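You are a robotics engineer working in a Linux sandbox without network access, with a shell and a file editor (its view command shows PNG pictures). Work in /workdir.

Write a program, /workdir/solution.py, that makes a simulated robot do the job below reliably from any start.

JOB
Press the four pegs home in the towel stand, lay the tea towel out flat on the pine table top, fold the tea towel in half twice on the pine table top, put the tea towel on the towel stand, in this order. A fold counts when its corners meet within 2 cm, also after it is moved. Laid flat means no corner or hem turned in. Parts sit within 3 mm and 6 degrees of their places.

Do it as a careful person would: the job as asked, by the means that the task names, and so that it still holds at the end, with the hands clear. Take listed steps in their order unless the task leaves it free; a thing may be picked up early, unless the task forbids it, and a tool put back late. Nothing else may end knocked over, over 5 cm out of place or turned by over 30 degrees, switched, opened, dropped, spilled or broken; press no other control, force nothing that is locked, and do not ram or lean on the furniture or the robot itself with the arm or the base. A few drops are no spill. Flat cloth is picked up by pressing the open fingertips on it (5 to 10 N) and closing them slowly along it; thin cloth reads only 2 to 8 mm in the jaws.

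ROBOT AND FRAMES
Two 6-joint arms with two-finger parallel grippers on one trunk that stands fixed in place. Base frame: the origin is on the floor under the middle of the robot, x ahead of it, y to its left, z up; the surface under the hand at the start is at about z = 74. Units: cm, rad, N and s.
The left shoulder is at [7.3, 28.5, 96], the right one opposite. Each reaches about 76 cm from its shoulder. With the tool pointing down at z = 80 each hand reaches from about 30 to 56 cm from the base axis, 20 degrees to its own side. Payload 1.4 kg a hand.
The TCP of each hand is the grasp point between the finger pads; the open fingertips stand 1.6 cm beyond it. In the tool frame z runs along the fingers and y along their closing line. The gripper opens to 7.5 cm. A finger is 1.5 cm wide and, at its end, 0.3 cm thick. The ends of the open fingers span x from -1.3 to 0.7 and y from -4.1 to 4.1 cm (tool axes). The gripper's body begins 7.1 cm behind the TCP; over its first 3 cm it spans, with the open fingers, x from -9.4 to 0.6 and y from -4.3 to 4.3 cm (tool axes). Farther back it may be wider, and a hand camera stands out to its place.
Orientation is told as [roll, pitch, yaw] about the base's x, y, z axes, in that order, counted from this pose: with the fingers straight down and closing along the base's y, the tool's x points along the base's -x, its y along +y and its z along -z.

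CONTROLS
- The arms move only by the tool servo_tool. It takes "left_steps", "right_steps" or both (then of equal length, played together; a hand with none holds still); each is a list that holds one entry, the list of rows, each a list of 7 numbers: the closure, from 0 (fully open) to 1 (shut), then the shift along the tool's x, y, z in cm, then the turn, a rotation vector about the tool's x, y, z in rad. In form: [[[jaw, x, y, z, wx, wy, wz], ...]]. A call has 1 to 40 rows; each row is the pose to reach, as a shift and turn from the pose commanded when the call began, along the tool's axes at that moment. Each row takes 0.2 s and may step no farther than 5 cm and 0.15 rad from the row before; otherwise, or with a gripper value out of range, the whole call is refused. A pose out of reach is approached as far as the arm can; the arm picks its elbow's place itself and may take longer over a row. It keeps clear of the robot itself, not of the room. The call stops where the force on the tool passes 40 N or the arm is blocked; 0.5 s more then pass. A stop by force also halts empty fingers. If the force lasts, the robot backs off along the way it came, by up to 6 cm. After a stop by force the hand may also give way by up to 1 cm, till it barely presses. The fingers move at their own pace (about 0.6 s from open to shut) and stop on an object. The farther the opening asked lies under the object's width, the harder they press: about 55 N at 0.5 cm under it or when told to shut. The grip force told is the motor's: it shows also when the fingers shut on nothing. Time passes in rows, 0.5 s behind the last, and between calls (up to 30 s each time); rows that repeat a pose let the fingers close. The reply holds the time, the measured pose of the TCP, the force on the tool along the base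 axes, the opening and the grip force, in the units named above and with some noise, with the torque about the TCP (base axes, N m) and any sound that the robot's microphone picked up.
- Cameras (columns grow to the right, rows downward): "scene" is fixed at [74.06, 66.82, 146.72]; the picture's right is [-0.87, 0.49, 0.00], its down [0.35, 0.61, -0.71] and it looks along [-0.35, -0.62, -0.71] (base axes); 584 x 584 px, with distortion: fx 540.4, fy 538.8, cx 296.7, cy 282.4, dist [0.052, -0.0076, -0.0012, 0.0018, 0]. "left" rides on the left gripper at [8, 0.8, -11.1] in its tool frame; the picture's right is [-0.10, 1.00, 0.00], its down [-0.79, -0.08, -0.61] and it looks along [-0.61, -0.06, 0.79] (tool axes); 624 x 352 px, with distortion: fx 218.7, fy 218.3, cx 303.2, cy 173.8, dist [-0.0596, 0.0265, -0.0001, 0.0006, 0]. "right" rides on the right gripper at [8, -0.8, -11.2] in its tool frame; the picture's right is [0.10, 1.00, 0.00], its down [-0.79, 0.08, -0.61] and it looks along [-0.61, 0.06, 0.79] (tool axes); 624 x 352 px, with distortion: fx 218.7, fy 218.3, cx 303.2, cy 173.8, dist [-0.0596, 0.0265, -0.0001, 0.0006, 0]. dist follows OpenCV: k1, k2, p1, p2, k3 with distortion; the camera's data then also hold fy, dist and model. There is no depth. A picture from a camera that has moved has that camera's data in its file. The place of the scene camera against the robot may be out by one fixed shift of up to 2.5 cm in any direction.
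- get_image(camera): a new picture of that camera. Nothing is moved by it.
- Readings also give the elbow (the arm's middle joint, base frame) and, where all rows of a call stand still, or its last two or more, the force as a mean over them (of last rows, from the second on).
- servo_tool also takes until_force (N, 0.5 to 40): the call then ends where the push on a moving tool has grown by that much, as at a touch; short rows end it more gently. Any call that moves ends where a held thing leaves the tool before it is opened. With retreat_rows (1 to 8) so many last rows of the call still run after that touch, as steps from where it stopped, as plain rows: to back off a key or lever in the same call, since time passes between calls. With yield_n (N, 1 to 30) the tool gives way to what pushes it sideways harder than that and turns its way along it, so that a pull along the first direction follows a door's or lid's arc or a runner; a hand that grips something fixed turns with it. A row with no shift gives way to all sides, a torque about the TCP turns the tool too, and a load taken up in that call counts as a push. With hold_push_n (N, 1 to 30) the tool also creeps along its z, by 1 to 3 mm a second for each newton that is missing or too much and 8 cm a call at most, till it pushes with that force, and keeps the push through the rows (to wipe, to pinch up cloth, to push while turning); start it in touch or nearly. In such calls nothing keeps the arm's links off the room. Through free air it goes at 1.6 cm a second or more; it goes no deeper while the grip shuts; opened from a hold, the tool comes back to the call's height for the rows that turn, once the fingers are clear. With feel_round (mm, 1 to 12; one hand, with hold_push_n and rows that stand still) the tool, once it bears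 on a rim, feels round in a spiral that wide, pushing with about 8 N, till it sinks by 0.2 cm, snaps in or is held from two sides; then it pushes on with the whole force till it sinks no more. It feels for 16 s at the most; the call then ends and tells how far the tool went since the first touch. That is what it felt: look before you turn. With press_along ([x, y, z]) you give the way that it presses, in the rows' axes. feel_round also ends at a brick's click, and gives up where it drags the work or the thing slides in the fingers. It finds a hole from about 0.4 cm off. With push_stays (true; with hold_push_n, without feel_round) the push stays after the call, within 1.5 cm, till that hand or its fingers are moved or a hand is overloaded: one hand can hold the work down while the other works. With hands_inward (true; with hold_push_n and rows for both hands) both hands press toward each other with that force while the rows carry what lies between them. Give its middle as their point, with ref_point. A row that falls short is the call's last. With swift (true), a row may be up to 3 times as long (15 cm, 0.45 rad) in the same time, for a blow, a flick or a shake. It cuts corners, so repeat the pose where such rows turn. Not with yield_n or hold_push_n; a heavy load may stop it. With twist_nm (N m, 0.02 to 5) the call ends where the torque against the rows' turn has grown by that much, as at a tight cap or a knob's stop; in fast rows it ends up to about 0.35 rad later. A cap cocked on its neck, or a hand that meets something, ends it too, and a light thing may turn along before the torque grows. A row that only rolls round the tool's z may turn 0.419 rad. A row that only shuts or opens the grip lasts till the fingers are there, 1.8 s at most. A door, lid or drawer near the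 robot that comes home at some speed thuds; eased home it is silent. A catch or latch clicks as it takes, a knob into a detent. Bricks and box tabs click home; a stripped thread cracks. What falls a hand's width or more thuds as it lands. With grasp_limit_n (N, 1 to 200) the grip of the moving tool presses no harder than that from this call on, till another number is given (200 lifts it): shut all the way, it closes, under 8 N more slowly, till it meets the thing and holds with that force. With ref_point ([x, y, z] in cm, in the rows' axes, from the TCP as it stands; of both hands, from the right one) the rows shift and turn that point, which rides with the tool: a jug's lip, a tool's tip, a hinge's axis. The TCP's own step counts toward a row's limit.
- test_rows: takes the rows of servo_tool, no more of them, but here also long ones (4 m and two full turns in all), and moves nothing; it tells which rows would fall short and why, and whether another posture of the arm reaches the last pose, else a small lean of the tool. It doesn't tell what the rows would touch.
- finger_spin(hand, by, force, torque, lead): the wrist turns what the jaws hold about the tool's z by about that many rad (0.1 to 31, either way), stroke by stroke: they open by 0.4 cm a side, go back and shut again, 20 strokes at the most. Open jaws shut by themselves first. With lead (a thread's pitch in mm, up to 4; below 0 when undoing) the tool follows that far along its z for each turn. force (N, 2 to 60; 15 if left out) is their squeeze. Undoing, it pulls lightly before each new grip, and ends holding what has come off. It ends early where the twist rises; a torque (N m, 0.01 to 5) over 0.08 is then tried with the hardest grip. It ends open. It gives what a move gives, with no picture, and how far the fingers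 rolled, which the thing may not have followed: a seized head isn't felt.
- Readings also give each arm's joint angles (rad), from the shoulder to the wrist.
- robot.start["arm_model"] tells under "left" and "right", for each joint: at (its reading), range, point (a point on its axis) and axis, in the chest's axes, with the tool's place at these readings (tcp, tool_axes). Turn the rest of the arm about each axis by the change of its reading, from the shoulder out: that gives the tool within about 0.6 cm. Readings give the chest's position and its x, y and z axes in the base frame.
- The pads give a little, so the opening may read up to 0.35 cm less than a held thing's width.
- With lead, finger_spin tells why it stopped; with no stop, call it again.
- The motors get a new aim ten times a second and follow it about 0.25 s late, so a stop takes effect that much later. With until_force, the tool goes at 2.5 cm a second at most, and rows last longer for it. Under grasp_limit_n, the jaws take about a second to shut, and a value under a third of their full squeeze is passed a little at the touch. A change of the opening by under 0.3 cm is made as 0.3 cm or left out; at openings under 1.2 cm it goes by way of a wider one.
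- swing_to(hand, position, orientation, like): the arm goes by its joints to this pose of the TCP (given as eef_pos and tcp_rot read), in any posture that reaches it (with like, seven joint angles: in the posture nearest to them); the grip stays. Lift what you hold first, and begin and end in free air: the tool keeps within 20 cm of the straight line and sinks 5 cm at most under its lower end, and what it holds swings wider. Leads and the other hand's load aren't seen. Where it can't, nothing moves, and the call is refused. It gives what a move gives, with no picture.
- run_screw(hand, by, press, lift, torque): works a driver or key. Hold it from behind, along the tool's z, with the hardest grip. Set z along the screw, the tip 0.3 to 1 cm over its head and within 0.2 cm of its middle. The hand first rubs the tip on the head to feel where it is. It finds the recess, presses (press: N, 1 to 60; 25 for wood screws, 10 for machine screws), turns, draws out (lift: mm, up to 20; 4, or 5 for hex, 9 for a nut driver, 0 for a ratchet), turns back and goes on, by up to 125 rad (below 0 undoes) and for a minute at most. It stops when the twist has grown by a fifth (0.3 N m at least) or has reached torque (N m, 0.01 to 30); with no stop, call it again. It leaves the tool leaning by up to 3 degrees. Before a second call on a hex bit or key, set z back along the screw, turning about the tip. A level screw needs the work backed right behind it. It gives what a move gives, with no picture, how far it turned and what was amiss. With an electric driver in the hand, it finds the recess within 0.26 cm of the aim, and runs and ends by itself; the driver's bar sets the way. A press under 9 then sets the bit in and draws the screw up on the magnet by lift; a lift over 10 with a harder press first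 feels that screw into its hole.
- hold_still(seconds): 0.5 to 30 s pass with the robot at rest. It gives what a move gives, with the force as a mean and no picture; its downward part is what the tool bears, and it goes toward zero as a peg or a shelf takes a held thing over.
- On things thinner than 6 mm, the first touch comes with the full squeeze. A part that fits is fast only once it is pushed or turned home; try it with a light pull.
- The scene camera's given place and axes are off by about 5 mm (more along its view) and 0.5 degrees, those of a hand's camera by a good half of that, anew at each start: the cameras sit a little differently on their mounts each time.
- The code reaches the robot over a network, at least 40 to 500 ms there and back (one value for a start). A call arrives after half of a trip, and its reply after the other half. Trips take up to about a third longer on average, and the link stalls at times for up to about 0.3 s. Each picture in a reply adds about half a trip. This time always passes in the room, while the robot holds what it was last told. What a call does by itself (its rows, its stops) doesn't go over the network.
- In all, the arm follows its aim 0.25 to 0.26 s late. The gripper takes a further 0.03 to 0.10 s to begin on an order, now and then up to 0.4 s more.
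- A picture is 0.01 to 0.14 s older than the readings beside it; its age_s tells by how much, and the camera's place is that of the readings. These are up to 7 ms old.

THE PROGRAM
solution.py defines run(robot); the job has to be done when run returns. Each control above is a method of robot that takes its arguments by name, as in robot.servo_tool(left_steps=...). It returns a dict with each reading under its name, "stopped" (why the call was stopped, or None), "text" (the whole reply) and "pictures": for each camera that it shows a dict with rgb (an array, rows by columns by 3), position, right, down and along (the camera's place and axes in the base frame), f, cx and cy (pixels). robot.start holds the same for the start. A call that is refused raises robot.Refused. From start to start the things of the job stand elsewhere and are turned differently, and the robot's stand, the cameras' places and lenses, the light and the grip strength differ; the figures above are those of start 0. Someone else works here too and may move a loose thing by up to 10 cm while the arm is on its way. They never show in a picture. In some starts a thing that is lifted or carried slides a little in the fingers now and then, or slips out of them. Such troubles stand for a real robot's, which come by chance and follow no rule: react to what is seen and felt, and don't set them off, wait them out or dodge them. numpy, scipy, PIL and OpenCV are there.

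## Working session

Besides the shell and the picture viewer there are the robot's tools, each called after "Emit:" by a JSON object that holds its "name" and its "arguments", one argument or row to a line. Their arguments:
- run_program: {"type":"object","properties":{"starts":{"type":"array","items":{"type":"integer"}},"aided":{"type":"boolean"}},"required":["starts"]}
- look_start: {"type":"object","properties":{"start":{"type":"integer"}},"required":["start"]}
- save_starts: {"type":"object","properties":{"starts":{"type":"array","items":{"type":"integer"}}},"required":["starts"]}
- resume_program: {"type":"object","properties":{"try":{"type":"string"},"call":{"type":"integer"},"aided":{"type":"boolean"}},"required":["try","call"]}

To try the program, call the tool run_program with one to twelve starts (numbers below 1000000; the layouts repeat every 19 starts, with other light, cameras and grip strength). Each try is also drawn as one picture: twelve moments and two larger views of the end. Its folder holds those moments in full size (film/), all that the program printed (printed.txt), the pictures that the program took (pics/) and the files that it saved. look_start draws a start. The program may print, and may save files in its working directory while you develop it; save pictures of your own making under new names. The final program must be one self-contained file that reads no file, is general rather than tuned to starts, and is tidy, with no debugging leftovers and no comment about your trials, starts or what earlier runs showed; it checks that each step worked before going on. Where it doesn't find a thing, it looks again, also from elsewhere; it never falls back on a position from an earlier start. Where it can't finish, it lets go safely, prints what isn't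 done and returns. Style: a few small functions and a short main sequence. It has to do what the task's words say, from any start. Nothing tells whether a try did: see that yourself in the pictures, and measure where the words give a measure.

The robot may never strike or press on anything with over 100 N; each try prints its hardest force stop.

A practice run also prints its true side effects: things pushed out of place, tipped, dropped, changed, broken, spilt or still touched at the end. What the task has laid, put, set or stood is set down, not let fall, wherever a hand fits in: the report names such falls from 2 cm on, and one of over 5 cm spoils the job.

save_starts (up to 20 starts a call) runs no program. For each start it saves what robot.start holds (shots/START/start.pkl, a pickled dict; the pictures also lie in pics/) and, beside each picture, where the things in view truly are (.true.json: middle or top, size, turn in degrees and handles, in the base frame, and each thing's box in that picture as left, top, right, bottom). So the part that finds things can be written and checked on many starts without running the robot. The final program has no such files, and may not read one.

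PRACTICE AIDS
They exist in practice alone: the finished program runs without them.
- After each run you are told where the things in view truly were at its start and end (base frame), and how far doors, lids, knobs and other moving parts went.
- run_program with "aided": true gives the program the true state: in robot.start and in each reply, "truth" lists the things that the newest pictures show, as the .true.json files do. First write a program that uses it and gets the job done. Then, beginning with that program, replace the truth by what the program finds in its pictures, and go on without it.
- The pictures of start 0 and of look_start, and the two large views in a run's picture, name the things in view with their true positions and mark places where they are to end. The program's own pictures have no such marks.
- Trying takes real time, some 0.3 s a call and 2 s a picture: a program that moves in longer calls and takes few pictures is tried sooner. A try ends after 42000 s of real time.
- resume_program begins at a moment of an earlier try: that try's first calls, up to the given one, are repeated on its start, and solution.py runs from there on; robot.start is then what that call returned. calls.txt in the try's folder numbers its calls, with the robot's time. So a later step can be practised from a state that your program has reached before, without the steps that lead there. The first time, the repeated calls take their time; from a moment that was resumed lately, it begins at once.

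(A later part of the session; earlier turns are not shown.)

```bash
cd /workdir; cat src/p8_towel.py
```

```text
# ---------------------------------------------------------------- taking and leaving cloth

def holds_cloth(arm):
    return 0.02 < arm.width() < 0.9


def check_held(*arms):
    if not all(map(holds_cloth, arms)):
        raise Trouble("the towel slipped out of the fingers")


def sight_corner(arm, guess, inward, facing):
    """Looks from straight above for the corner near guess. Gives its tip."""
    for height, ahead, aside in ((8, 4.5, 0), (10, 2, 2), (10, 2, -3), (12, 7, 0)):
        tip = guess + height * UP + ahead * way(facing) + (1 + aside) * way(inward)
        arm.move(arm.placed(tip, lean(facing, -10) @ hand(facing), margins=[1.0]), jaw=0.5)
        found = find_corner(arm.look(), guess, inward, 4 + abs(aside))
        if found is not None:
            return found
    raise Trouble("a corner of the towel is not to be seen")


def pinch_pose(arm, edge, inward, facing, inset, gap=0.8):
    """One fingertip on the table just outside the cloth's edge, the other on the cloth; and the jaw for that."""
    middle = at(edge, TABLE) + (inset - gap) / 2 * way(inward)
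    for tilt in sorted(range(-20, 42, 2), key=abs):
        turn = lean(inward, 3) @ lean(facing, tilt) @ hand(facing)
        point = middle - FINGER * turn[:, 2] - np.interp(tilt, [-8, 0, 8], [-0.3, 0.17, 0.65]) * turn[:, 0]
        if arm.reaches(point, turn) and arm.reaches(point + 3 * UP, turn):
            return point, turn, 1 - (inset + gap) / OPENING
    raise Trouble("a corner of the towel is out of reach")


def close_slowly(arm, pose):
    play({arm: [pose] * 6}, {arm: np.linspace(arm.jaw, 1, 6)[1:]})


def press_down(arm, point, turn, jaw):
    """Presses the fingertips on what lies at this pose. Gives the point aimed at."""
    arm.move(*((point + h * UP, turn) for h in (6, 2.5, 1.5)), jaw=jaw)
    point = point - 0.6 * at(arm.pose()[0] - point, 0)
    arm.move((point + 0.7 * UP, turn), arm.pressing(point - 0.3 * UP, turn, 8), step=1.5)
    return point


def pinch(arm, point, turn, jaw):
    """Presses the open fingertips down, closes them along the cloth and lifts it a little."""
    point = press_down(arm, point, turn, jaw)
    close_slowly(arm, arm.goal())
    arm.move((point + 2 * UP, turn), step=2, jaw=1.0)
    return holds_cloth(arm) and arm.width() > 0.075


def pinch_corner(arm, guess, inward, facing):
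    for inset in (2.6, 2.8, 3.1, 2.8):
        corner = sight_corner(arm, guess, inward, facing)
        play = GEAR_PLAY * np.sin(np.radians(facing - heading(corner - arm.root))) ** 2 * way(facing)
        if pinch(arm, *pinch_pose(arm, corner - play, inward, facing, inset)):
            return
    raise Trouble("the towel could not be pinched up")


def press_on(arm, place, turn, jaw):
    """Sets the fingertips on the cloth, firmly enough to draw it along."""
    point = tip_at(place, turn)[0]
    arm.move((point + 8 * UP, turn), (point + 1.4 * UP, turn), jaw=jaw, step=2.5)
    settle({arm: place}, (1, 1, 0))
    arm.move(arm.pressing(at(arm.goal()[0], point[2]), turn, 5), step=0.8)
    arm.pressed = point, turn


def draw(vectors, escort=None):
    """Hands that press on the cloth draw all that lies under them along; the escort goes to its pose meanwhile."""
    ends, poses = {}, dict(escort or {})
    for arm, vector in vectors.items():
        point, turn = arm.pressed = arm.pressed[0] + vector, arm.pressed[1]
        ends[arm] = arm.tip() + vector + max(0.7 - 0.2 * norm(vector), 0) * unit(vector)
        poses[arm] = arm.pressing(point + unit(vector), turn, 5)
    together(poses, step=0.8)
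    settle(ends, (1, 1, 0))


def lift_off(arm):
    arm.move((arm.pose()[0] + 6 * UP, arm.pressed[1]), step=2)


def slide(arm, start, vector, facing, jaw):
    press_on(arm, start, arm.placed(start, hand(facing))[1], jaw)
    draw({arm: vector})
    lift_off(arm)


def iron(arm, places, facing, jaw):
    """Presses the cloth flat at these places."""
    for place in places:
        point, turn = arm.placed(place, hand(facing))
        arm.move((press_down(arm, point, turn, jaw) + 5 * UP, turn), step=2)


def iron_corner(arm, corner, inward, facing):
    corner = sight_corner(arm, corner, inward, facing)
    iron(arm, [corner + inset * way(inward) + 0.3 * UP for inset in (4.0, 2.8)], facing, 0.8)


def scoop(arm, lip, overhang, inward, side):
    """Brings the lower finger up under the cloth that juts out at lip and closes, so that no layer is pushed in.

    Gives the place on the cloth up to which the fingertips reach."""
    def lower_finger(out, up, jaw=0.0):
        across = np.cos(np.radians(tilt)) * way(inward) + np.sin(np.radians(tilt)) * UP
        return lip - out * way(inward) + up * UP + (1 - jaw) * OPENING / 2 * across

    for tilt in range(37, 10, -3):
        turn = lean(inward, tilt) @ hand(inward + side)
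        below = np.clip(OPENING * np.sin(np.radians(tilt)) - 1.2, 2, 3.2)
        start = max(overhang + 1.2 - below * np.tan(np.radians(tilt)), 1.0)
        path = [tip_at(lower_finger(*place), turn) for place in ((4.5, 3), (4.5, 0), (start + 1.6, -below))]
        if arm.can_take(*((point - 0.9 * way(inward) - 0.4 * UP, turn) for point, _ in path)):
            break
    arm.move(*path, jaw=0.0, step=1.5)
    for share in (0, 0.35, 0.7, 1):
        arm.jaw = 0.45 * share
        settle({arm: lower_finger(start + share ** 2 * (0.3 - start), (below + 0.3) * share - below, arm.jaw)}, steps=5)
    reached, (point, turn) = arm.tip() - lower_finger(0, 0, arm.jaw) + lip, arm.goal()
    play({arm: [(point + 0.3 * k * UP, turn) for k in range(1, 7)]}, {arm: np.linspace(arm.jaw, 1, 6)[1:]})
    arm.grip(1.0)
    return at(reached, TABLE)


def jut_out(arm, edge, corner, diagonal, facing, wanted, single):
    """Slides a corner until it juts out over an edge of the table. Gives its tip, its heading and the overhang."""
    point, normal = edge
    inset, height, jaw = (3.8, 0.1, 1.0) if single else (8, 0.5, 0.5)
    for attempt in range(5):
        corner = sight_corner(arm, corner, diagonal, facing)
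        diagonal = hem_headings(arm.view, corner, diagonal).mean() if single else diagonal
        seen = find_edge(arm.view, corner + (point - corner) @ way(normal) * way(normal), normal, 1.5, least=0.08)
        overhang = ((point if seen is None else seen) - corner) @ way(normal)
        if -0.25 - 0.1 * attempt < overhang - wanted < 0.27 + 0.03 * attempt or attempt == 4:
            return corner, diagonal, overhang
        miss = (overhang - wanted) * way(normal)
        start = at(corner, TABLE + height) + inset * way(diagonal)
        slide(arm, start + max((point - start) @ way(normal) + 0.7, 0) * way(normal), miss, facing, jaw)
        corner = corner + miss


def back_out(arm, inward):
    """Opens the empty fingers and takes them back from the table's edge and up."""
    arm.shift(-1.2 * UP, jaw=0.45)
    point, turn = arm.goal()
    arm.move(*((point - 3.5 * way(inward) + height * UP, turn) for height in (1, 8)), step=1.5)


def lay_back(arm, tip):
    """Lays the held layers down with the fingertips over tip."""
    tip = at(tip, TABLE + 1.8)
    arm.move(tip_at(tip + UP, arm.goal()[1]), step=1.5)
    settle({arm: tip}, steps=5)
    let_go(arm)


def grip_at_edge(arm, edge, corner, diagonal, inward, side, layers):
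    """Takes so many layers by the faces of a corner, at an edge of the table given by a point and its inward heading.

    Gives the way from the corner to the fingertips and the corner's heading."""
    normal, facing = edge[1], inward + side
    for wanted in np.array([2.1, 2.1, 2.3, 2.5]) + 0.15 * (layers > 1):
        corner, diagonal, overhang = jut_out(arm, edge, corner, diagonal, facing, wanted, layers == 1)
        middle = way(np.clip(diagonal, inward - 4, inward + 25))
        clear = 0.5 * abs(np.tan(np.radians(inward - normal)))
        lip = at(corner, TABLE) + overhang / (middle @ way(normal)) * middle - clear * way(inward)
        log('edge grip', arm.side, overhang, diagonal, inward)
        depth = at(scoop(arm, lip, (lip - corner) @ way(inward), inward, side) - corner, 0)
        left_behind = None if layers == 1 else find_left_behind(arm.look(), *arm.pose(), corner, diagonal)
        if not holds_cloth(arm):
            log('RETRY scoop', arm.width())
            back_out(arm, inward)
        elif left_behind is not None:
            log('RETRY left behind', left_behind - corner)
            corner = left_behind
            lay_back(arm, corner + depth + 0.7 * way(inward))
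            iron_corner(arm, corner, diagonal, facing)
        else:
            return depth, diagonal
    raise Trouble("the towel's layers could not all be gripped")


def eased(arm):
    """The commanded pose less the pull on the cloth, by which the hand would spring away on opening."""
    point, turn = arm.goal()
    lag = at(point - arm.pose()[0], 0)
    log('lag', arm.side, lag)
    return point - max(norm(lag) - 0.8, 0) * unit(lag), turn


def let_go(*arms):
    """Opens a little, and each hand in turn backs off along the corner it held, which lays that down."""
    together({arm: eased(arm) for arm in arms})
    together({arm: arm.goal() for arm in arms}, jaw=0.72)
    for arm in arms:
        point, turn = arm.pose()[0], arm.goal()[1]
        out, upright = unit(at(-turn[:, 1] * np.sign(turn[2, 1]), 0)), hand(heading(-turn[:, 0]))
        tip = point + FINGER * turn[:, 2] + 3 * out
        arm.move(arm.placed(tip + 0.6 * UP, between((tip, turn), (tip, upright), 0.5)[1]),
                 arm.placed(tip + 8 * UP, upright), step=1.5)
        arm.make_way()


def lay_onto(cell, tips, course, path, corner=None):
    """Brings the held corners back against course and down, with the fingertips to their places, and lets go.

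    If the corner under the right hand is given, both hands go by a last look at it."""
    def places(ahead, height):
        return {arm: at(tip + shift, TABLE + height) + ahead * way(course) for arm, (tip, _) in tips.items()}

    def poses(ahead, height):
        return {arm: arm.placed(tip, tips[arm][1], margins=[2.3, 1.0]) for arm, tip in places(ahead, height).items()}

    shift = np.zeros(3)
    together(*(poses(*place) for place in path), step=1.5)
    seen = None if corner is None else find_corner(cell.right.look(), corner, course + 45, 3.5)
    shift = shift if seen is None else seen - corner
    log('close look', seen is not None, shift @ way(course), shift @ way(course + 90))
    together(poses(0.5, 1.7), step=1.5)
    settle(places(0, 1.8), steps=5)
    check_held(*tips)
    let_go(cell.right, cell.left)


# ---------------------------------------------------------------- the towel

SPREAD_AT = np.array([46.0, -18.5, TABLE])  # the middle of the near hem when the towel is laid out
SPREAD_COURSE, FOLD_COURSE, SECOND_COURSE = 12, 70, -14  # the headings along which it is laid out and folded
HEM_HALF = TOWEL_WIDTH / 2 - 1.35  # from the middle of a hem to the fingertips that hold its corner
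CREASE_LEAD = 2.9  # in the second fold, the hand on the creased end leads the other one by so much
CORNER_ANGLE = 98  # between the hems of a flat corner, seen from its rounded tip


def locate_towel(cell, z=TABLE):
    """The towel's corners, anticlockwise from the near left one, and the area it covers."""
    views = [cell.scene()]
    for arm, place, tilt in ((cell.right, [46, -24, 103], 40), (cell.right, [36, -30, 98], 10),
                             (cell.left, [38, 22, 101], 20), (None, None, None)):
        found = find_towel(views, z)
        if found is not None:
            return found
        if arm is not None:
            arm.move(arm.placed(np.array(place), lean(0, tilt) @ hand(0)))
            views.append(matched(arm.look(), views[0], z))
            cell.park(arm)
    raise Trouble("the towel is not to be seen")


def check_folded(cell, z, share, longest):
    """Makes sure that the towel at height z covers no more than this share of its area. Gives its middle."""
    (corners, area), most = locate_towel(cell, z), share * TOWEL_WIDTH * TOWEL_LENGTH
    if area < 0.68 * most:  # an arm may hide a part of it
        cell.park(cell.left, cell.right)
        corners, area = locate_towel(cell, z)
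        cell.left.make_way()
        cell.right.make_way()
    log('folded', area / 1360, norm(corners - np.roll(corners, -1, 0)))
    if area > most or norm(corners - np.roll(corners, -1, 0)).max() > longest:
        raise Trouble("the towel's layers do not lie on each other")
    return corners.mean(0)


def lies_flat(corners, area, slack):
    """Whether the towel shows its whole area and no side is short by more than slack; the free far hem by less."""
    short = [TOWEL_WIDTH, TOWEL_LENGTH] * 2 - norm(corners - np.roll(corners, -1, 0))
    return all(short < slack * np.array([1, 1, 0.6, 1])) and area > 0.92 * TOWEL_WIDTH * TOWEL_LENGTH


def shake_out(cell):
    """Swings the towel back and forth by its near corners, throws it out and draws it back down on the table."""
    left, right, course = cell.left, cell.right, SPREAD_COURSE

    def held(ahead, height, forward=None):
        if forward is None:
            forward = min(np.interp(ahead, [-10, 28], [58, 88]), np.interp(height, [20, 33, 41], [55, 80, 90]))
        middle, side = SPREAD_AT + ahead * way(course) + height * UP, 12 + 23 * min(height / 20, 1)
        turns = (lean(course, forward) @ lean(course - 90, tilt) @ hand(course - 90) for tilt in (side, 0))
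        return {arm: arm.placed(middle + sign * (HEM_HALF - 0.5) * way(course + 90), turn, course, [1.0])
                for arm, sign, turn in zip((left, right), (1, -1), turns)}

    def low(ahead, height, tilt):
        middle = SPREAD_AT + ahead * way(course) + height * UP
        return {arm: arm.placed(middle + sign * HEM_HALF * way(course + 90),
                                lean(course - sign * 45, tilt) @ hand(course - 90 - sign * 45))
                for arm, sign in ((left, 1), (right, -1))}

    together(held(3, 20, 20), held(0, 44), held(16.3, 44.7), step=3.5, rest=8)
    check_held(left, right)
    swing = [held(*place) for place in ((4.3, 44.7), (-7.7, 44.7), (4.6, 40), (17, 38.8), (29.3, 41.3), (28.9, 35.6),
                                        (26.6, 27.1), (20.6, 18.4), (18.6, 15.4))]
    play({arm: [station[arm] for station in swing] for arm in (left, right)}, swift=True)
    together(held(14, 15.4, 45), low(7, 12, 29), low(2.5, 6, 19), low(0, 1.5, 15), step=3)
    together({arm: arm.goal() for arm in (left, right)}, jaw=0.6)
    together({arm: (arm.goal()[0] + 8 * UP, arm.goal()[1]) for arm in (left, right)}, step=2)


def take_near_corners(cell):
    """The right hand takes its corner at the table's right edge, then the left hand takes its own at the near edge."""
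    left, right, corners = cell.left, cell.right, locate_towel(cell)[0]
    course = heading(corners[2:].sum(0) - corners[:2].sum(0))
    first, second = sight_corner(right, corners[0], course - 45, 45), sight_corner(right, corners[1], course + 45, -30)
    goal = at([48, cell.side_edge[0][1] + 0.5], TABLE)
    beside, inset = goal + [-3, 28.5, 0], 3.7 * way(course - 61) + 0.1 * UP
    farthest = max(first, beside, key=lambda place: norm(place - left.root))
    press_on(left, first + inset, left.placed(farthest + inset, hand(-55), margins=[3.0])[1], 1.0)
    press_on(right, second + 3.2 * way(course + 45) + 0.1 * UP, right.placed(goal + 3 * way(0), hand(-30))[1], 1.0)
    draw({left: beside - first, right: goal - second})
    lift_off(right)
    grips = {right: grip_at_edge(right, cell.side_edge, goal, course + 45, 60, -90, 1)}
    right.shift(3 * UP, step=2)
    for goal, other in ((cell.spot + [12, 9.5, 0], [22, -18.5, 8]), (cell.spot + [1, 6, 0], [20, -13, 9])):
        draw({left: goal - beside}, {right: right.placed(cell.spot + other, right.goal()[1])})
        beside = goal
    lift_off(left)
    grips[left] = grip_at_edge(left, (cell.spot, 0), goal, -35, 0, -90, 1)
    left.shift(3 * UP + 3 * way(0), step=2)
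    return grips


def lay_flat(cell):
    """Shakes the towel out by two corners until it lies flat."""
    for slack in (2.0, 2.4, 2.8, 3.4):
        try:
            take_near_corners(cell)
            shake_out(cell)
            cell.park(cell.left, cell.right)
            if lies_flat(*locate_towel(cell), slack):
                return
        except Trouble as trouble:
            log('RETRY flat', trouble)
            print(f"Laying the towel out again: {trouble}.")
            stand_back(cell)
    raise Trouble("the towel does not come to lie flat")


def survey(cell, find, facing, places):
    """What find makes of the right hand's picture, at the first of these places that shows it."""
    for place in places:
        cell.right.move(cell.right.placed(np.array(place), lean(facing, -12) @ hand(facing)))
        found = find(cell.right.look())
        if found is not None:
            return found
    raise Trouble("the table's edges and the tray are not to be seen")


def find_room(cell):
    """Finds the table's right edge, and the spot on its near edge with room between the tray and the stand."""
    above_tray = [41, -30, 97], [45, -25, 97], [38, -34, 97], [43, -27, 103]
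    tray = survey(cell, find_tray, 90, above_tray)
    edge = survey(cell, lambda view: find_edge(view, [31, -31], 0, 8), 90, above_tray)[0]
    cell.side_edge = survey(cell, lambda view: find_edge(view, [48, -45], 90, 8), -30,
                            ([51, -45, 86], [49, -42, 92], [53, -47, 90])), 90
    cell.park(cell.right)
    across = way(FOLD_COURSE)
    least = (tray @ across).max() + 4
    most = (square(cell.locate_stand(), BOARD_HALF, TABLE) @ across).min() - TOWEL_LENGTH / 2 - 3.5
    chosen = min(max(least, np.array([edge, -7.5, 0]) @ across), most)
    cell.spot = np.array([edge, (chosen - edge * across[0]) / across[1], TABLE])
    log('room', cell.spot, cell.side_edge[0])


def hem_held(cell, middle, course, ahead, height, forward, askew=0):
    """The poses in which the hands hold the near hem across course, so far ahead of middle and so high."""
    middle, half = middle + ahead * way(course) + height * UP, (HEM_HALF - 1.4) * way(course + 90)
    outward = np.interp(course, [SPREAD_COURSE, FOLD_COURSE], [SPREAD_COURSE, -40])
    return {cell.left: cell.left.placed(middle + half, lean(outward, 0.8 * forward) @ hand(course - 90 - askew)),
            cell.right: cell.right.placed(middle - half - np.interp(height, [15, 36], [0, 1.5]) * UP,
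                                          lean(course, forward) @ hand(course - 90))}


def lift_towel(cell):
    """Hangs the towel from its near corners. Gives how each hand holds its corner."""
    grips = take_near_corners(cell)
    together(hem_held(cell, SPREAD_AT, FOLD_COURSE - 35, -4, 20, 20),
             hem_held(cell, SPREAD_AT, FOLD_COURSE - 30, -2, 42, 45), step=2.5)
    return grips


def flat_corner(arm, guess, inward, slack):
    """The tip of the corner near guess, or None; and whether its hems meet at a right angle, within slack."""
    tip = find_corner(arm.look(), guess, inward, 7)
    return tip, tip is not None and abs(np.ptp(hem_headings(arm.view, tip, inward)) - CORNER_ANGLE) < slack


def trail_lower_half(cell, slack):
    """Trails the hanging towel's lower half on the table from the chosen spot on. Gives its two corners."""
    aim, course = cell.spot, FOLD_COURSE
    for _ in range(6):
        held = partial(hem_held, cell, aim + TOWEL_WIDTH / 2 * way(course - 90), course)
        together(held(3, 41, 40), held(-5, 43, 40), step=2.5, rest=3)
        together(held(-5, 41.4, 40), held(5, 37.7, 40), held(12.5, 31.5, 40), held(19, 24.6, 40), held(23.5, 18.2, 35),
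                 held(13.7, 11.5, -3, 14), step=2)
        check_held(cell.left, cell.right)
        near, near_flat = flat_corner(cell.left, cell.spot + way(0), FOLD_COURSE - 45, slack)
        if near is None:
            continue
        far, far_flat = flat_corner(cell.right, near + TOWEL_WIDTH * way(FOLD_COURSE - 90), FOLD_COURSE + 45, slack)
        miss, veer = cell.spot - near, 0 if far is None else FOLD_COURSE - 90 - heading(far - near)
        log('landed', near_flat, far_flat, miss, veer)
        placed = -1.7 < miss[0] < 1.3 and abs(miss[1]) < 1.8 and abs(veer) < 4
        if placed and near_flat and far_flat and norm(far - near) > TOWEL_WIDTH - 1.5:
            return near, far
        aim, course = aim + 0.8 * miss, course + 0.7 * veer
    raise Trouble("the towel's lower half does not come to lie straight")


def begin_first_fold(cell):
    """Lifts the flat towel and trails half of it down again; lays it flat anew if that fails."""
    for slack in (12, 20):
        try:
            return lift_towel(cell), *trail_lower_half(cell, slack)
        except Trouble as trouble:
            log('RETRY fold', trouble)
            print(f"Beginning the fold again: {trouble}.")
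            stand_back(cell)
            lay_flat(cell)
    return lift_towel(cell), *trail_lower_half(cell, 35)


def roll_crease(cell, middle, course):
    """Draws the upper half out and brings it back towards the far hem's middle, till the bend lies halfway."""
    held = partial(hem_held, cell, middle + 0.5 * way(course + 90), course - 4)
    together(held(23, 18.2, 35), held(13.9, 11.5, -3, 14), step=2)


def fold_once(cell):
    """Lays the towel's near corners on its far ones and presses the crease."""
    left, right = cell.left, cell.right
    grips, near, far = begin_first_fold(cell)
    course, tips = heading(far - near) + 90, {}
    roll_crease(cell, (near + far) / 2, course)
    log('rolled', (left.tip() - near) @ way(course), (right.tip() - far) @ way(course))
    for arm, corner, diagonal in ((right, far + 0.9 * way(course - 90) - 0.8 * way(course), course + 45),
                                  (left, near + 0.1 * way(course + 90) + 2.9 * way(course), course - 45)):
        depth, was = grips[arm]
        tips[arm] = (corner + rot(np.radians(diagonal - was) * UP) @ depth + 0.3 * way(diagonal),
                     lean(diagonal, 31) @ hand(diagonal - 92))
    lay_onto(cell, tips, course, ((7, 7), (3.4, 3.8), (1.4, 2)))
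    crease = near + (TOWEL_LENGTH / 2 - 1.7) * way(course) + 0.2 * UP
    iron(left, [crease + d * way(course - 90) for d in (15, 9, 3.2)], course - 180, 0.6)
    left.make_way()
    check_folded(cell, TABLE + 0.3, 0.58, TOWEL_WIDTH + 4)
    cell.open_corner = near, course - 45


def ends_held(cell, span, aim, ahead, height, skew=0):
    """The poses in which the hands hold an end of the once folded towel, the right one so far ahead of aim."""
    left, right, course = cell.left, cell.right, SECOND_COURSE
    tip = aim + ahead * way(course) + height * UP
    return {right: right.placed(tip, lean(course + 90, 25) @ hand(course + 100), margins=[1.5]),
            left: left.placed(tip + span * way(course + 90) - skew * way(course),
                              lean(course - 90, 30) @ hand(course + 75))}


def trail_over_edge(cell, span):
    """Hangs the once folded towel over the table's edge and draws its lower half up on the table.

    Gives that half's open corner and the heading of its length."""
    spot, course, across = cell.spot, SECOND_COURSE, way(SECOND_COURSE + 90)
    aim, pull = spot + across, 29.5
    for _ in range(5):
        held = partial(ends_held, cell, span, aim)
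        together(held(3, 12), held(1, 24), held(-7.5, 34), step=2.5, rest=3)
        together(held(-7.5, 25), held(0.5, 24), held(9.5, 20, 0.5), held(17.5, 13, 0.8), held(pull - 4, 7, 0.8),
                 held(pull, 5, 0.8), held(pull - 5, 10), held(pull - 11, 13.5, 1.1), held(pull - 17, 12.5, 2.2), step=2)
        check_held(cell.left, cell.right)
        corner = find_corner(cell.right.look(), spot, course + 45, 11)
        end = find_corner(cell.left.look(), spot + 0.8 * UP + (TOWEL_LENGTH / 2 - 1) * across, course - 45, 11)
        if corner is not None:
            miss = spot + [1, 0.5, 0] - corner
            if end is not None and miss[0] < 1.7 and abs(miss[1]) < 3:
                return corner, heading(end - corner) - 90
            aim, pull = aim + 0.8 * miss[1] * across, pull + max(miss[0], 0)
    raise Trouble("the towel's lower half does not come to lie on the table")


def fold_again(cell):
    """Takes one end of the once folded towel by its open corner and its crease, and lays it on the other end."""
    left, right, (corner, diagonal) = cell.left, cell.right, cell.open_corner
    depth, _ = grip_at_edge(right, (cell.spot, 0), corner, diagonal, 0, 90, 2)
    turn = right.goal()[1]
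    crease = at(right.tip() - depth, TABLE + 0.6) + (TOWEL_LENGTH / 2 - 0.6) * way(diagonal + 45)
    right.move(tip_at(at(right.tip(), TABLE + 2.2), lean(90, 14) @ turn))
    pinch_corner(left, crease, diagonal - 80, diagonal + 10)
    span = (left.tip() - right.tip()) @ way(diagonal + 45)
    corner, course = trail_over_edge(cell, span + 0.9)
    tip = corner + depth + 1.7 * way(0) - 0.6 * way(course + 90)
    creased_end = tip + span * way(course + 90) - CREASE_LEAD * way(course)
    lay_onto(cell, {left: (creased_end, lean(course - 35, 25) @ hand(course + 55)), right: (tip, turn)},
             course, ((4.3, 10.5), (2, 7.3), (0.9, 4)), corner)
    iron_corner(left, corner, course + 45, course - 45)
    left.make_way()
    check_folded(cell, TABLE + 0.6, 0.32, TOWEL_LENGTH / 2 + 5)
    cell.open_corner = corner, course + 45


def trail(arm, middle, course, places, **options):
    """Takes the held corners through places: how far ahead and left of middle, how high, how much leaning."""
    arm.move(*(arm.placed(at(middle, BOARD + height) + ahead * way(course) + aside * way(course + 90),
                          lean(course - 2 * aside, forward) @ hand(course - 2 * aside - 90))
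               for ahead, aside, height, forward in places), **options)


def put_on_stand(cell):
    """The left hand takes all four corners, hangs the towel over the stand and lays it down towards itself.

    It swerves to the left on the way down, which spreads the creased ends out."""
    arm, (corner, diagonal), stand = cell.left, cell.open_corner, cell.locate_stand()
    inward = min(diagonal, 15)
    grip_at_edge(arm, (cell.spot, 0), corner, diagonal, inward, -90, 4)
    trail(arm, arm.tip(), inward, ((2, 0, 3, 35), (6, 0, 10, 20), (12, 0, 30, 20)), step=2.5)
    seen = find_stand(cell.scene())
    log('stand again', stand, seen)
    stand = stand if seen is None or norm((seen - stand)[:2]) > 12 else seen
    course = np.clip(stand[2], *heading(at(stand, 0) - 8 * way(0) - arm.root) + np.array([-8, 45]))
    middle = at(stand, BOARD) - 2.9 * way(course + 90)
    trail(arm, middle, course, ((14, 0, 33, 30), (15, 0, 27, 30)), step=2.5, rest=4)
    check_held(arm)
    trail(arm, middle, course, ((14, 2.5, 24, 30), (9, 5, 21, 25), (3, 4.2, 15, 20), (-3, 1.5, 8, 25),
                                (-6.5, 0, 3.5, 35), (-8, 0, 1.2, 40)), step=2)
    let_go(arm)
    iron_corner(arm, middle - 11 * way(course), course, course - 90)
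    arm.make_way()
    if norm((check_folded(cell, BOARD + 0.6, 0.34, TOWEL_LENGTH / 2 + 5) - stand)[:2]) > 6.5:
        raise Trouble("the towel does not lie in the middle of the stand")
```

```bash
cd /workdir; cat src/p4_cloth.py; cat dev/sg.py; cat dev/mk.py; cat dev/c.sh; cat dev/final.py
```

```text
# ---------------------------------------------------------------- finding the towel and room to fold it

def level_grid(middle, half, pitch):
    steps = np.arange(-half, half, pitch)
    return middle + np.stack([*np.meshgrid(steps, steps), np.zeros((len(steps), len(steps)))], -1)


def redness(view, points):
    """How much redder than the rest of the view it is at these points; not a number where they aren't seen."""
    red, green, blue = np.moveaxis(cv2.GaussianBlur(view.rgb, (0, 0), 0.6) + 12, -1, 0)
    image = np.where(view.hidden, np.nan, np.log(red * blue / green ** 2))
    washed_out = (red > 257) & (green < 200)
    return sample((image - np.nanpercentile(image, 30)) * (1 + 0.8 * np.float32(washed_out)), view.project(points))


def towel_rim(views, middle, half, pitch):
    """The outline of the largest red patch within half of middle and at its height, and which points of it are sure.

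    Later views fill in what the first one doesn't show."""
    grid = level_grid(middle, half, pitch)
    red = reduce(lambda old, new: np.where(np.isnan(old), new, old), [redness(view, grid) for view in views])
    stripes = cv2.getStructuringElement(cv2.MORPH_ELLIPSE, (int(3.8 / pitch) | 1,) * 2)
    limit = max(0.5 * np.median(np.append(red[red > 0.3], 0.3)), 0.24)
    mask = cv2.morphologyEx(cv2.medianBlur(np.uint8(red > limit), 3), cv2.MORPH_CLOSE, stripes)
    patches = cv2.findContours(mask, cv2.RETR_EXTERNAL, cv2.CHAIN_APPROX_NONE)[0]
    columns, rows = max(patches, key=cv2.contourArea, default=np.zeros((0, 1, 2), int))[:, 0].T
    unseen = cv2.dilate(np.uint8(np.isnan(red)), np.ones((7, 7)), borderValue=1)
    return grid[rows, columns], unseen[rows, columns] == 0


def matched(view, first, z):
    """The view pitched a little, so that the towel shows in it where it does in the first one."""
    grid = np.array([[(x, y, z) for x in range(30, 110)] for y in range(-45, 45)], float)
    red = np.minimum(redness(first, grid), 0.5)
    views = [view.corrected(motion(view.eye, angle * view.axes[0])) for angle in np.linspace(-0.06, 0.06, 17)]
    misfits = [np.nan_to_num(abs(np.minimum(redness(view, grid), 0.5) - red), nan=0.05).mean() for view in views]
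    return views[np.argmin(misfits)]


def find_towel(views, z):
    """The towel's corners, anticlockwise from the near left one, and the area it covers; or None."""
    rim, sure = towel_rim(views, np.array([62, 8, z]), 66, 0.2)
    if len(rim) < 200 or not sure.all():
        return None
    corners = rim[(rim @ way(135 + 90 * np.arange(4)).T).argmax(0)]
    for k in 3 * [0, 1, 2, 3]:
        corners[k] = rim[(rim @ np.cross(corners[k - 3] - corners[k - 1], UP)).argmax()]
    nearest = np.argmin((corners + np.roll(corners, -1, 0))[:, 0])
    return np.roll(corners, -nearest, 0), cv2.contourArea(np.float32(rim[:, :2]))


def find_corner(view, guess, inward, spread=4.0):
    """The tip of a corner within spread of guess and at its height, with the cloth lying towards inward; or None."""
    rim, sure = towel_rim([view], guess, spread + 8, 0.08)
    depths = np.where(norm(rim - guess) < spread + 0.5, rim @ way(inward), np.inf)
    if not np.isfinite(depths).any():
        return None
    close = norm(rim - rim[depths.argmin()]) < 1
    tip = rim[close & (depths < depths.min() + 0.2)].mean(0)
    return tip if sure[close].all() and norm(tip - guess) < spread else None


def hem_headings(view, tip, inward):
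    """The headings from a corner's tip along its two hems, with the cloth lying towards inward."""
    spokes = towel_rim([view], tip, 10, 0.08)[0] - tip
    angles = (heading(spokes[abs(norm(spokes) - 3.2) < 0.6].T) - inward + 180) % 360 - 180
    return inward + (np.percentile(angles, [20, 80]) if len(angles) else np.zeros(2))


def find_left_behind(view, point, turn, corner, diagonal):
    """The tip of a layer that still lies near corner, beside the lower finger of the hand at this pose; or None."""
    grid = level_grid(corner + way(diagonal), 3.5, 0.1)
    beside = (point - grid) @ turn[:, 1] * np.sign(turn[2, 1]) > 1.4
    red = grid[beside & (norm(grid - grid.mean((0, 1))) < 3.2) & (redness(view, grid) > 0.24)]
    return red[(red @ way(diagonal)).argmin()] + 0.6 * way(diagonal + 45) if len(red) > 100 else None


def find_tray(view):
    """The corners of the empty tray, or None."""
    rim = np.concatenate([np.linspace(a, b, 14)[1:-1] for a, b in zip(TRAY, np.roll(TRAY, -1, 0))])
    found, merit = fit(view, lambda v: laid_out(v, rim), black_inside, [40, -27, TABLE + 1, 0], [10, 15, 0, 25],
                       blur=5, count=9000)
    return laid_out(found[None], TRAY)[0] if merit > 0.2 else None


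def find_edge(view, guess, inward, spread, least=0.2):
    """The point across from guess on the table's edge, with the table lying towards inward; or None."""
    def outline(v):
        return at(guess, TABLE) + line + (v[:, :1] + v[:, 1:] * (line @ way(inward + 90)))[..., None] * way(inward)

    line = np.r_[np.linspace(-12, 12, 49)[:, None] * way(inward + 90), [60 * way(inward)]]
    found, merit = fit(view, outline, table_inside, [0, 0], [spread, 0.04], count=600)
    return at(guess, TABLE) + (found[0] + 0.1) * way(inward) if merit > least else None
exec(open('/workdir/dev/dv.py').read())
T=[]
for r in sys.argv[2:]:
  d='/workdir/runs/'+r; F=sorted(glob.glob(d+'/pics/*.png')); S=[i for i,f in enumerate(F) if 'scene' in f]
  k=-3 if 'could not all' in open(d+'/printed.txt').read() else -5
  for f in [f for f in F[S[k]+1:] if 'scene' not in f][:int(sys.argv[1])]:
    p=json.load(open(f[:-3]+'json')); p['rgb']=cv2.imread(f)[...,::-1]; v=View(p); c=np.array([30.5,-6.5,74.4])
    uv=v.project(c); rr=abs(v.focal[0]*6/((c-v.eye)@v.axes[2]))
    if 0<uv[0]<624 and -30<uv[1]<380: T.append(tile2(v,[],r[-3:]+' '+f.split('/')[-1][:5],140,(*uv,rr)))
show(T[:24],8)
# mk.py RUN_start "experiment file": build a resume experiment with that try's calibration
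import sys,re,subprocess
log=open(f'/workdir/runs/{sys.argv[1]}/log.txt').read(); m=re.findall(r'calibration (\[.*?\]) (\[\[.*?\]\]) (\[.*?\])',log)[-1]
lib=open('/workdir/dev/clib.py').read(); lib=lib[lib.index('def resumed'):lib.index('    return cell')+16]
body=open(sys.argv[2]).read() if sys.argv[2].endswith('.py') else 'def experiment(robot):\n    cell = resumed(robot)\n    '+sys.argv[2]+'\n'
open('/workdir/dev/var.py','w').write(f'\n\nCAL = {{0: ({", ".join(m)})}}\n'+lib.replace('start=None','start=0')+'\n'+'\n'.join(sys.argv[3:])+'\n'+body)
subprocess.run(['/workdir/build.sh','dev/spy.py','dev/var.py'])
#!/bin/bash
# c.sh ["experiment body"]: build src + diagnostics (+ resume experiment)
cd /workdir
if [ -n "$1" ]; then sed -n '1,/^    return cell/p' dev/clib.py > dev/var.py; printf 'def experiment(robot):\n    %s\n' "$1" >> dev/var.py; ./build.sh dev/spy.py dev/var.py; else ./build.sh dev/spy.py; fi
import glob,re,ast,py_compile
s=''.join(open(f).read() for f in sorted(glob.glob('/workdir/src/p*.py')))
s=''.join(l for l in s.splitlines(True) if not l.lstrip().startswith('log('))
open('/workdir/view/final.py','w').write(s); t=ast.parse(s)
for i,l in enumerate(s.splitlines(),1):
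    if len(l)>120: print('long',i,len(l),l.strip()[:60])
names=[n.id for n in ast.walk(t) if isinstance(n,ast.Name) and isinstance(n.ctx,ast.Load)]+[n.attr for n in ast.walk(t) if isinstance(n,ast.Attribute) and isinstance(n.ctx,ast.Load)]
for n in ast.walk(t):
    if isinstance(n,ast.FunctionDef):
        if n.name not in names and n.name not in('run','__init__'): print('unused def',n.name)
        loads={m.id for m in ast.walk(n) if isinstance(m,ast.Name) and isinstance(m.ctx,ast.Load)}
        st={m.id for m in ast.walk(n) if isinstance(m,ast.Name) and isinstance(m.ctx,ast.Store)}|{a.arg for a in n.args.args}|{m.name for m in ast.walk(n) if isinstance(m,ast.ExceptHandler) and m.name}
        if st-loads-{'_','self'}: print('unused in',n.name,st-loads-{'_','self'})
        if n.end_lineno-n.lineno>=24: print('big',n.name,n.end_lineno-n.lineno+1)
for n in t.body:
    if isinstance(n,ast.Assign):
        for m in ast.walk(n):
            if isinstance(m,ast.Name) and isinstance(m.ctx,ast.Store) and m.id not in names: print('unused const',m.id)
print(len(s.splitlines()),'lines',[w for w in ('log(','note(','truth','pegs_near','open(') if w in s])
```

```bash
cd /workdir; cat src/p5_arm.py src/p9_main.py
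```

```text
# ---------------------------------------------------------------- the arms

FULL_STRETCH = 51.45  # from shoulder to wrist
STIFFNESS = 1900.0, 7800.0, 7800.0  # of wrist, elbow and shoulder, in N cm per rad
GEAR_PLAY = 0.6  # sideways, at the fingertips


class Arm:
    """One arm. A pose is a pair of the TCP's place and the tool's axes, corrected for the wrist's measured twist."""

    def __init__(self, robot, side):
        self.robot, self.side, self.state = robot, side, robot.start
        self.root = at(robot.start["arm_model"][side]["point"][0], robot.start["chest position"][2])
        self.twist, self.jaw = np.zeros(3), float(self.width() < 7)
        self.command, self.adrift, self.sounds = self.reading(), False, ""
        self.view = None  # the hand camera's last picture
        self.peg = None  # the held peg's foot in the tool's axes, and the tool's axes that stand it upright
        self.pressed = None  # the pose in which the fingertips press on the cloth

    def width(self):
        return self.state[self.side + "_gripper_width"]

    def reading(self):
        turn = Rotation.from_euler("xyz", self.state[self.side + "_tcp_rot"]).as_matrix() @ DOWN
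        return np.array(self.state[self.side + "_eef_pos"], float), turn

    def joints(self, point, turn):
        """For a pose: the places of shoulder, wrist and hub, and the axes of the two joints between the last two."""
        hub = point - 16.55 * turn[:, 2] - 4.4 * turn[:, 0]
        out = unit(at(hub - self.root, 0))
        across = np.cross(UP, out)
        down = unit(turn[:, 2] - across * (turn[:, 2] @ across))
        return self.root + 2 * out, hub - 7.4 * down, hub, across, np.cross(across, down)

    def spare_reach(self, point, turn):
        shoulder, wrist = self.joints(*self.as_read(point, turn))[:2]
        return FULL_STRETCH - norm(wrist - shoulder)

    def reaches(self, point, turn, margin=1.5):
        """Whether the pose leaves this margin of reach and keeps the wrist's joints within their ranges."""
        point, turn = self.as_read(point, turn)
        shoulder, wrist, hub, across, back = self.joints(point, turn)
        span, out = min(norm(wrist - shoulder), 51.5), np.cross(across, UP)
        forearm = np.arctan2((wrist - shoulder)[2], (wrist - shoulder) @ out) - np.arccos((span - 62 / span) / 50.4)
        pitch = np.arctan2((hub - wrist) @ out, (wrist - hub)[2])
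        return span < FULL_STRETCH - margin and forearm - pitch < 0.17 and back @ turn[:, 0] > np.cos(2.0)

    def error(self, point, turn, twist):
        """What takes a pose as read to the true one if the wrist's joints are off by twist.

        The readings are right in place, though not in angle, for fingers that point straight down ahead."""
        def bend(point, turn):
            _, wrist, hub, across, back = self.joints(point, turn)
            return motion(wrist, twist[1] * across) @ motion(hub, twist[0] * back + twist[2] * turn[:, 2])

        ahead, error = self.root + [35, 0, -15], bend(point, turn)
        error[:3, 3] += ahead - moved(bend(ahead, DOWN), ahead, DOWN)[0]
        return error

    def as_true(self, point, turn):
        return moved(self.error(point, turn, self.twist), point, turn)

    def as_read(self, point, turn):
        pose = point, turn
        for _ in range(2):
            pose = moved(np.linalg.inv(self.error(*pose, self.twist)), point, turn)
        return pose

    def pose(self):
        return self.as_true(*self.reading())

    def tip(self):
        point, turn = self.pose()
        return point + FINGER * turn[:, 2]

    def goal(self):
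        return self.as_true(*self.command)

    def outward(self, point, tilt):
        """The pose at point whose fingers lean away from the shoulder by tilt."""
        facing = heading(np.asarray(point) - self.root)
        return np.array(point, float), lean(facing, tilt) @ hand(facing)

    def least_tilt(self, point, least):
        return next((tilt for tilt in range(least, 60, 2)
                     if self.reaches(*self.outward(point, tilt), np.interp(tilt, [30, 40], [2.6, 1.5]))), 60)

    def placed(self, tip, turn, towards=None, margins=(2.5, 1.0)):
        """The pose with the fingertips at tip, turned so but leaning as much as the reach asks for."""
        towards = heading(tip - self.root) if towards is None else towards
        for margin, tilt in itertools.product(margins, sorted(range(-30, 70, 2), key=abs)):
            if self.reaches(*tip_at(tip, lean(towards, tilt) @ turn), margin):
                return tip_at(tip, lean(towards, tilt) @ turn)
        return tip_at(tip, turn)

    def can_take(self, *poses):
        """Whether the arm gets through these poses without meeting the robot."""
        rows = copy.copy(self).rows(poses, [])
        return "would fall short" not in self.robot.test_rows(**{self.side + "_steps": rows})["text"]

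    def pressing(self, point, turn, force):
        """The pose to command so that the soft joints press straight down with force at this pose."""
        shoulder, wrist = self.joints(point, turn)[:2]
        pose = point, turn
        for pivot, stiffness in zip((wrist, self.state[self.side + "_elbow"], shoulder), STIFFNESS):
            pose = moved(motion(pivot, np.cross(point - pivot, -force * UP) / stiffness), *pose)
        return pose

    def rows(self, poses, jaws):
        """The servo rows for these poses, the last of which becomes the commanded one."""
        (origin, axes), rows = self.command, []
        for k, pose in enumerate(poses):
            point, turn = self.command = self.as_read(*pose)
            self.jaw = jaws[k] if k < len(jaws) else self.jaw
            rows.append([self.jaw, *(axes.T @ (point - origin)), *rotvec(axes.T @ turn)])
        return [rows]

    def move(self, *poses, **options):
        move({self: poses}, **options)

    def grip(self, jaw):
        self.move(self.goal(), jaw=jaw)

    def shift(self, vector, **options):
        point, turn = self.goal()
        self.move((point + vector, turn), **options)

    def anchor(self):
        """In free air: makes the commanded pose known again after a call that was cut short."""
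        if self.adrift:
            point, turn = self.command
            with contextlib.suppress(self.robot.Refused):
                self.state = self.robot.swing_to(
                    hand=self.side, position=list(point), like=self.state[self.side + "_joint angles"],
                    orientation=list(Rotation.from_matrix(turn @ DOWN).as_euler("xyz")))
                self.adrift = False

    def make_way(self):
        """Goes out to its side, so that the other arm can work in the middle."""
        self.move(self.outward(at([32, 1.3 * self.root[1]], 96), 5))
        self.anchor()

    def look(self):
        """A picture from the hand at rest, with the gripper hidden in it."""
        self.state = self.robot.hold_still(seconds=0.5)
        view = View(self.robot.get_image(camera=self.side)["pictures"][self.side])
        point, turn = self.reading()
        parts = [itertools.product((-9, -0.2), (-5.3, 5.3), (-7, -10))]
        for side in (-1, 1):
            inner = side * self.width() / 2
            parts.append([*itertools.product((-1.3, 0.8), (inner, inner + side * 0.4), [1.8]),
                          *itertools.product((-4, 0.8), (inner, inner + side * 2.6), [-6]),
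                          *itertools.product((-9, 0.5), (inner - side * 2, inner + side * 2.6), [-7.5])])
        for part in parts:
            view.hide(point + np.array(list(part)) @ turn.T)
        self.view = view.corrected(self.error(point, turn, self.twist))
        return self.view


def play(paths, jaws=None, **options):
    """Runs one row for each pose of each arm's path, with the jaws listed for it. Gives the rows left, and why."""
    count = max(map(len, paths.values()))
    for first in range(0, count, 40):
        steps = {arm.side + "_steps": arm.rows(path[first:first + 40], (jaws or {}).get(arm, [])[first:])
                 for arm, path in paths.items()}
        reply = next(iter(paths)).robot.servo_tool(**steps, **options)
        for arm in paths:
            arm.state = reply
            arm.sounds += reply.get("heard") or ""
        why = reply["stopped"] or " ".join(f"{key}: {reply[key]}" for key in reply if "out of reach" in key)
        if why:
            row = re.search(r"row (\d+)", why)
            done = first + int(row[1] if row else 1)
            for arm, path in paths.items():
                short = re.search(arm.side + r" hand out of reach.*?short by ([\d.]+)", why)
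                cut_short = reply["stopped"] or short and float(short[1]) > 0.3
                arm.command, arm.adrift = arm.reading() if cut_short else arm.as_read(*path[:done][-1]), True
            return max(count - done, 1), why
    return 0, None


def move(stations, jaw=None, step=4.0, rest=1, patience=3):
    """Takes the arms together through their lists of poses, in straight lines; goes on after a harmless stop."""
    paths = {arm: [arm.goal()] for arm in stations}
    for poses in zip(*stations.values()):
        legs = [(path[-1], pose) for path, pose in zip(paths.values(), poses)]
        count = 1 + int(max(max(norm(b[0] - a[0]) / step, norm(rotvec(a[1].T @ b[1])) / 0.13) for a, b in legs))
        for path, leg in zip(paths.values(), legs):
            path += [between(*leg, (i + 1) / count) for i in range(count)]
    left, why = play({arm: path[1:] + path[-1:] * rest for arm, path in paths.items()},
                     None if jaw is None else {arm: [jaw] for arm in paths})
    if why and max(norm(arm.goal()[0] - path[-1][0]) for arm, path in paths.items()) + 2 * ("reach" not in why) > 1:
        patience -= 1 if "reach" in why or "left the tool" in why else 2
        if patience < 0:
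            raise Trouble(f"a move was cut short ({why})")
        move({arm: path[-max(left - rest, 1):] for arm, path in paths.items()}, None, step + 0.1, rest, patience)


def together(*stations, **options):
    """Moves the arms through stations that each give a pose for every arm."""
    move({arm: [station[arm] for station in stations] for arm in stations[0]}, **options)


def settle(tips, axes=(1, 1, 1), steps=4):
    """Pushes the commands on until the fingertips, which the joints' friction holds back, are at their places."""
    for _ in range(steps):
        misses = {arm: (tip - arm.tip()) * axes for arm, tip in tips.items()}
        poses = {arm: (arm.goal()[0] + miss * min(1, 0.8 / norm(miss)), arm.goal()[1])
                 for arm, miss in misses.items() if norm(miss) > 0.25}
        poses = {arm: pose for arm, pose in poses.items() if arm.spare_reach(*pose) > 0.4}
        if poses:
            together(poses)


# ---------------------------------------------------------------- the job

def put_towel_down(cell):
    """Trails what the hands hold of the towel down on the table."""
    arms = [arm for arm in (cell.left, cell.right) if holds_cloth(arm)]
    if arms and norm(arms[0].tip() - arms[-1].tip()) > 24:
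        shake_out(cell)
    elif arms:
        middle = np.mean([arm.tip() for arm in arms], axis=0)
        path = ([at(RELAY + 12 * way(0), middle[2]), RELAY + [4, 0, 3]] if middle[2] > TABLE + 8
                else [at(middle, TABLE + 2.5) + 4 * unit(at(RELAY - middle, 0))])
        move({arm: [arm.placed(arm.tip() - middle + place, arm.goal()[1]) for place in path] for arm in arms}, step=2)


def raise_hand(arm):
    """Opens the hand unless it holds a peg, and takes it up, from under the table's edge by way of a step back."""
    if not holds_peg(arm):
        arm.grip(min(arm.jaw, 0.5))
    tip, turn = arm.tip(), arm.pose()[1]
    tip = tip - 4 * (tip[2] < TABLE - 0.5) * unit(at(turn[:, 2], 0))
    arm.move(tip_at(tip, turn), arm.placed(at(tip, max(tip[2], TABLE + 13)), turn), step=2)


def stand_back(cell):
    """Puts down what the hands hold and takes them out of the way, as far as that can be done."""
    steps = [partial(put_towel_down, cell)]
    for step in (raise_hand, stand_peg, Arm.make_way, cell.park):
        steps += [partial(step, cell.right), partial(step, cell.left)]
    for step in steps:
        with contextlib.suppress(Trouble, cell.robot.Refused):
            step()


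def run(robot):
    cell = Cell(robot)
    to_do = [("press the four pegs home", [calibrate, press_pegs]),
             ("lay the towel out flat", [find_room, lay_flat]),
             ("fold it in half", [fold_once]),
             ("fold it in half again", [fold_again]),
             ("put it on the stand", [put_on_stand])]
    try:
        while to_do:
            for step in to_do[0][1]:
                step(cell)
            to_do.pop(0)
    except (Trouble, robot.Refused) as trouble:
        log('GAVE UP', trouble)
        stand_back(cell)
        print(f"Stopped because {trouble}. Not done: {'; '.join(name for name, _ in to_do)}.")
```

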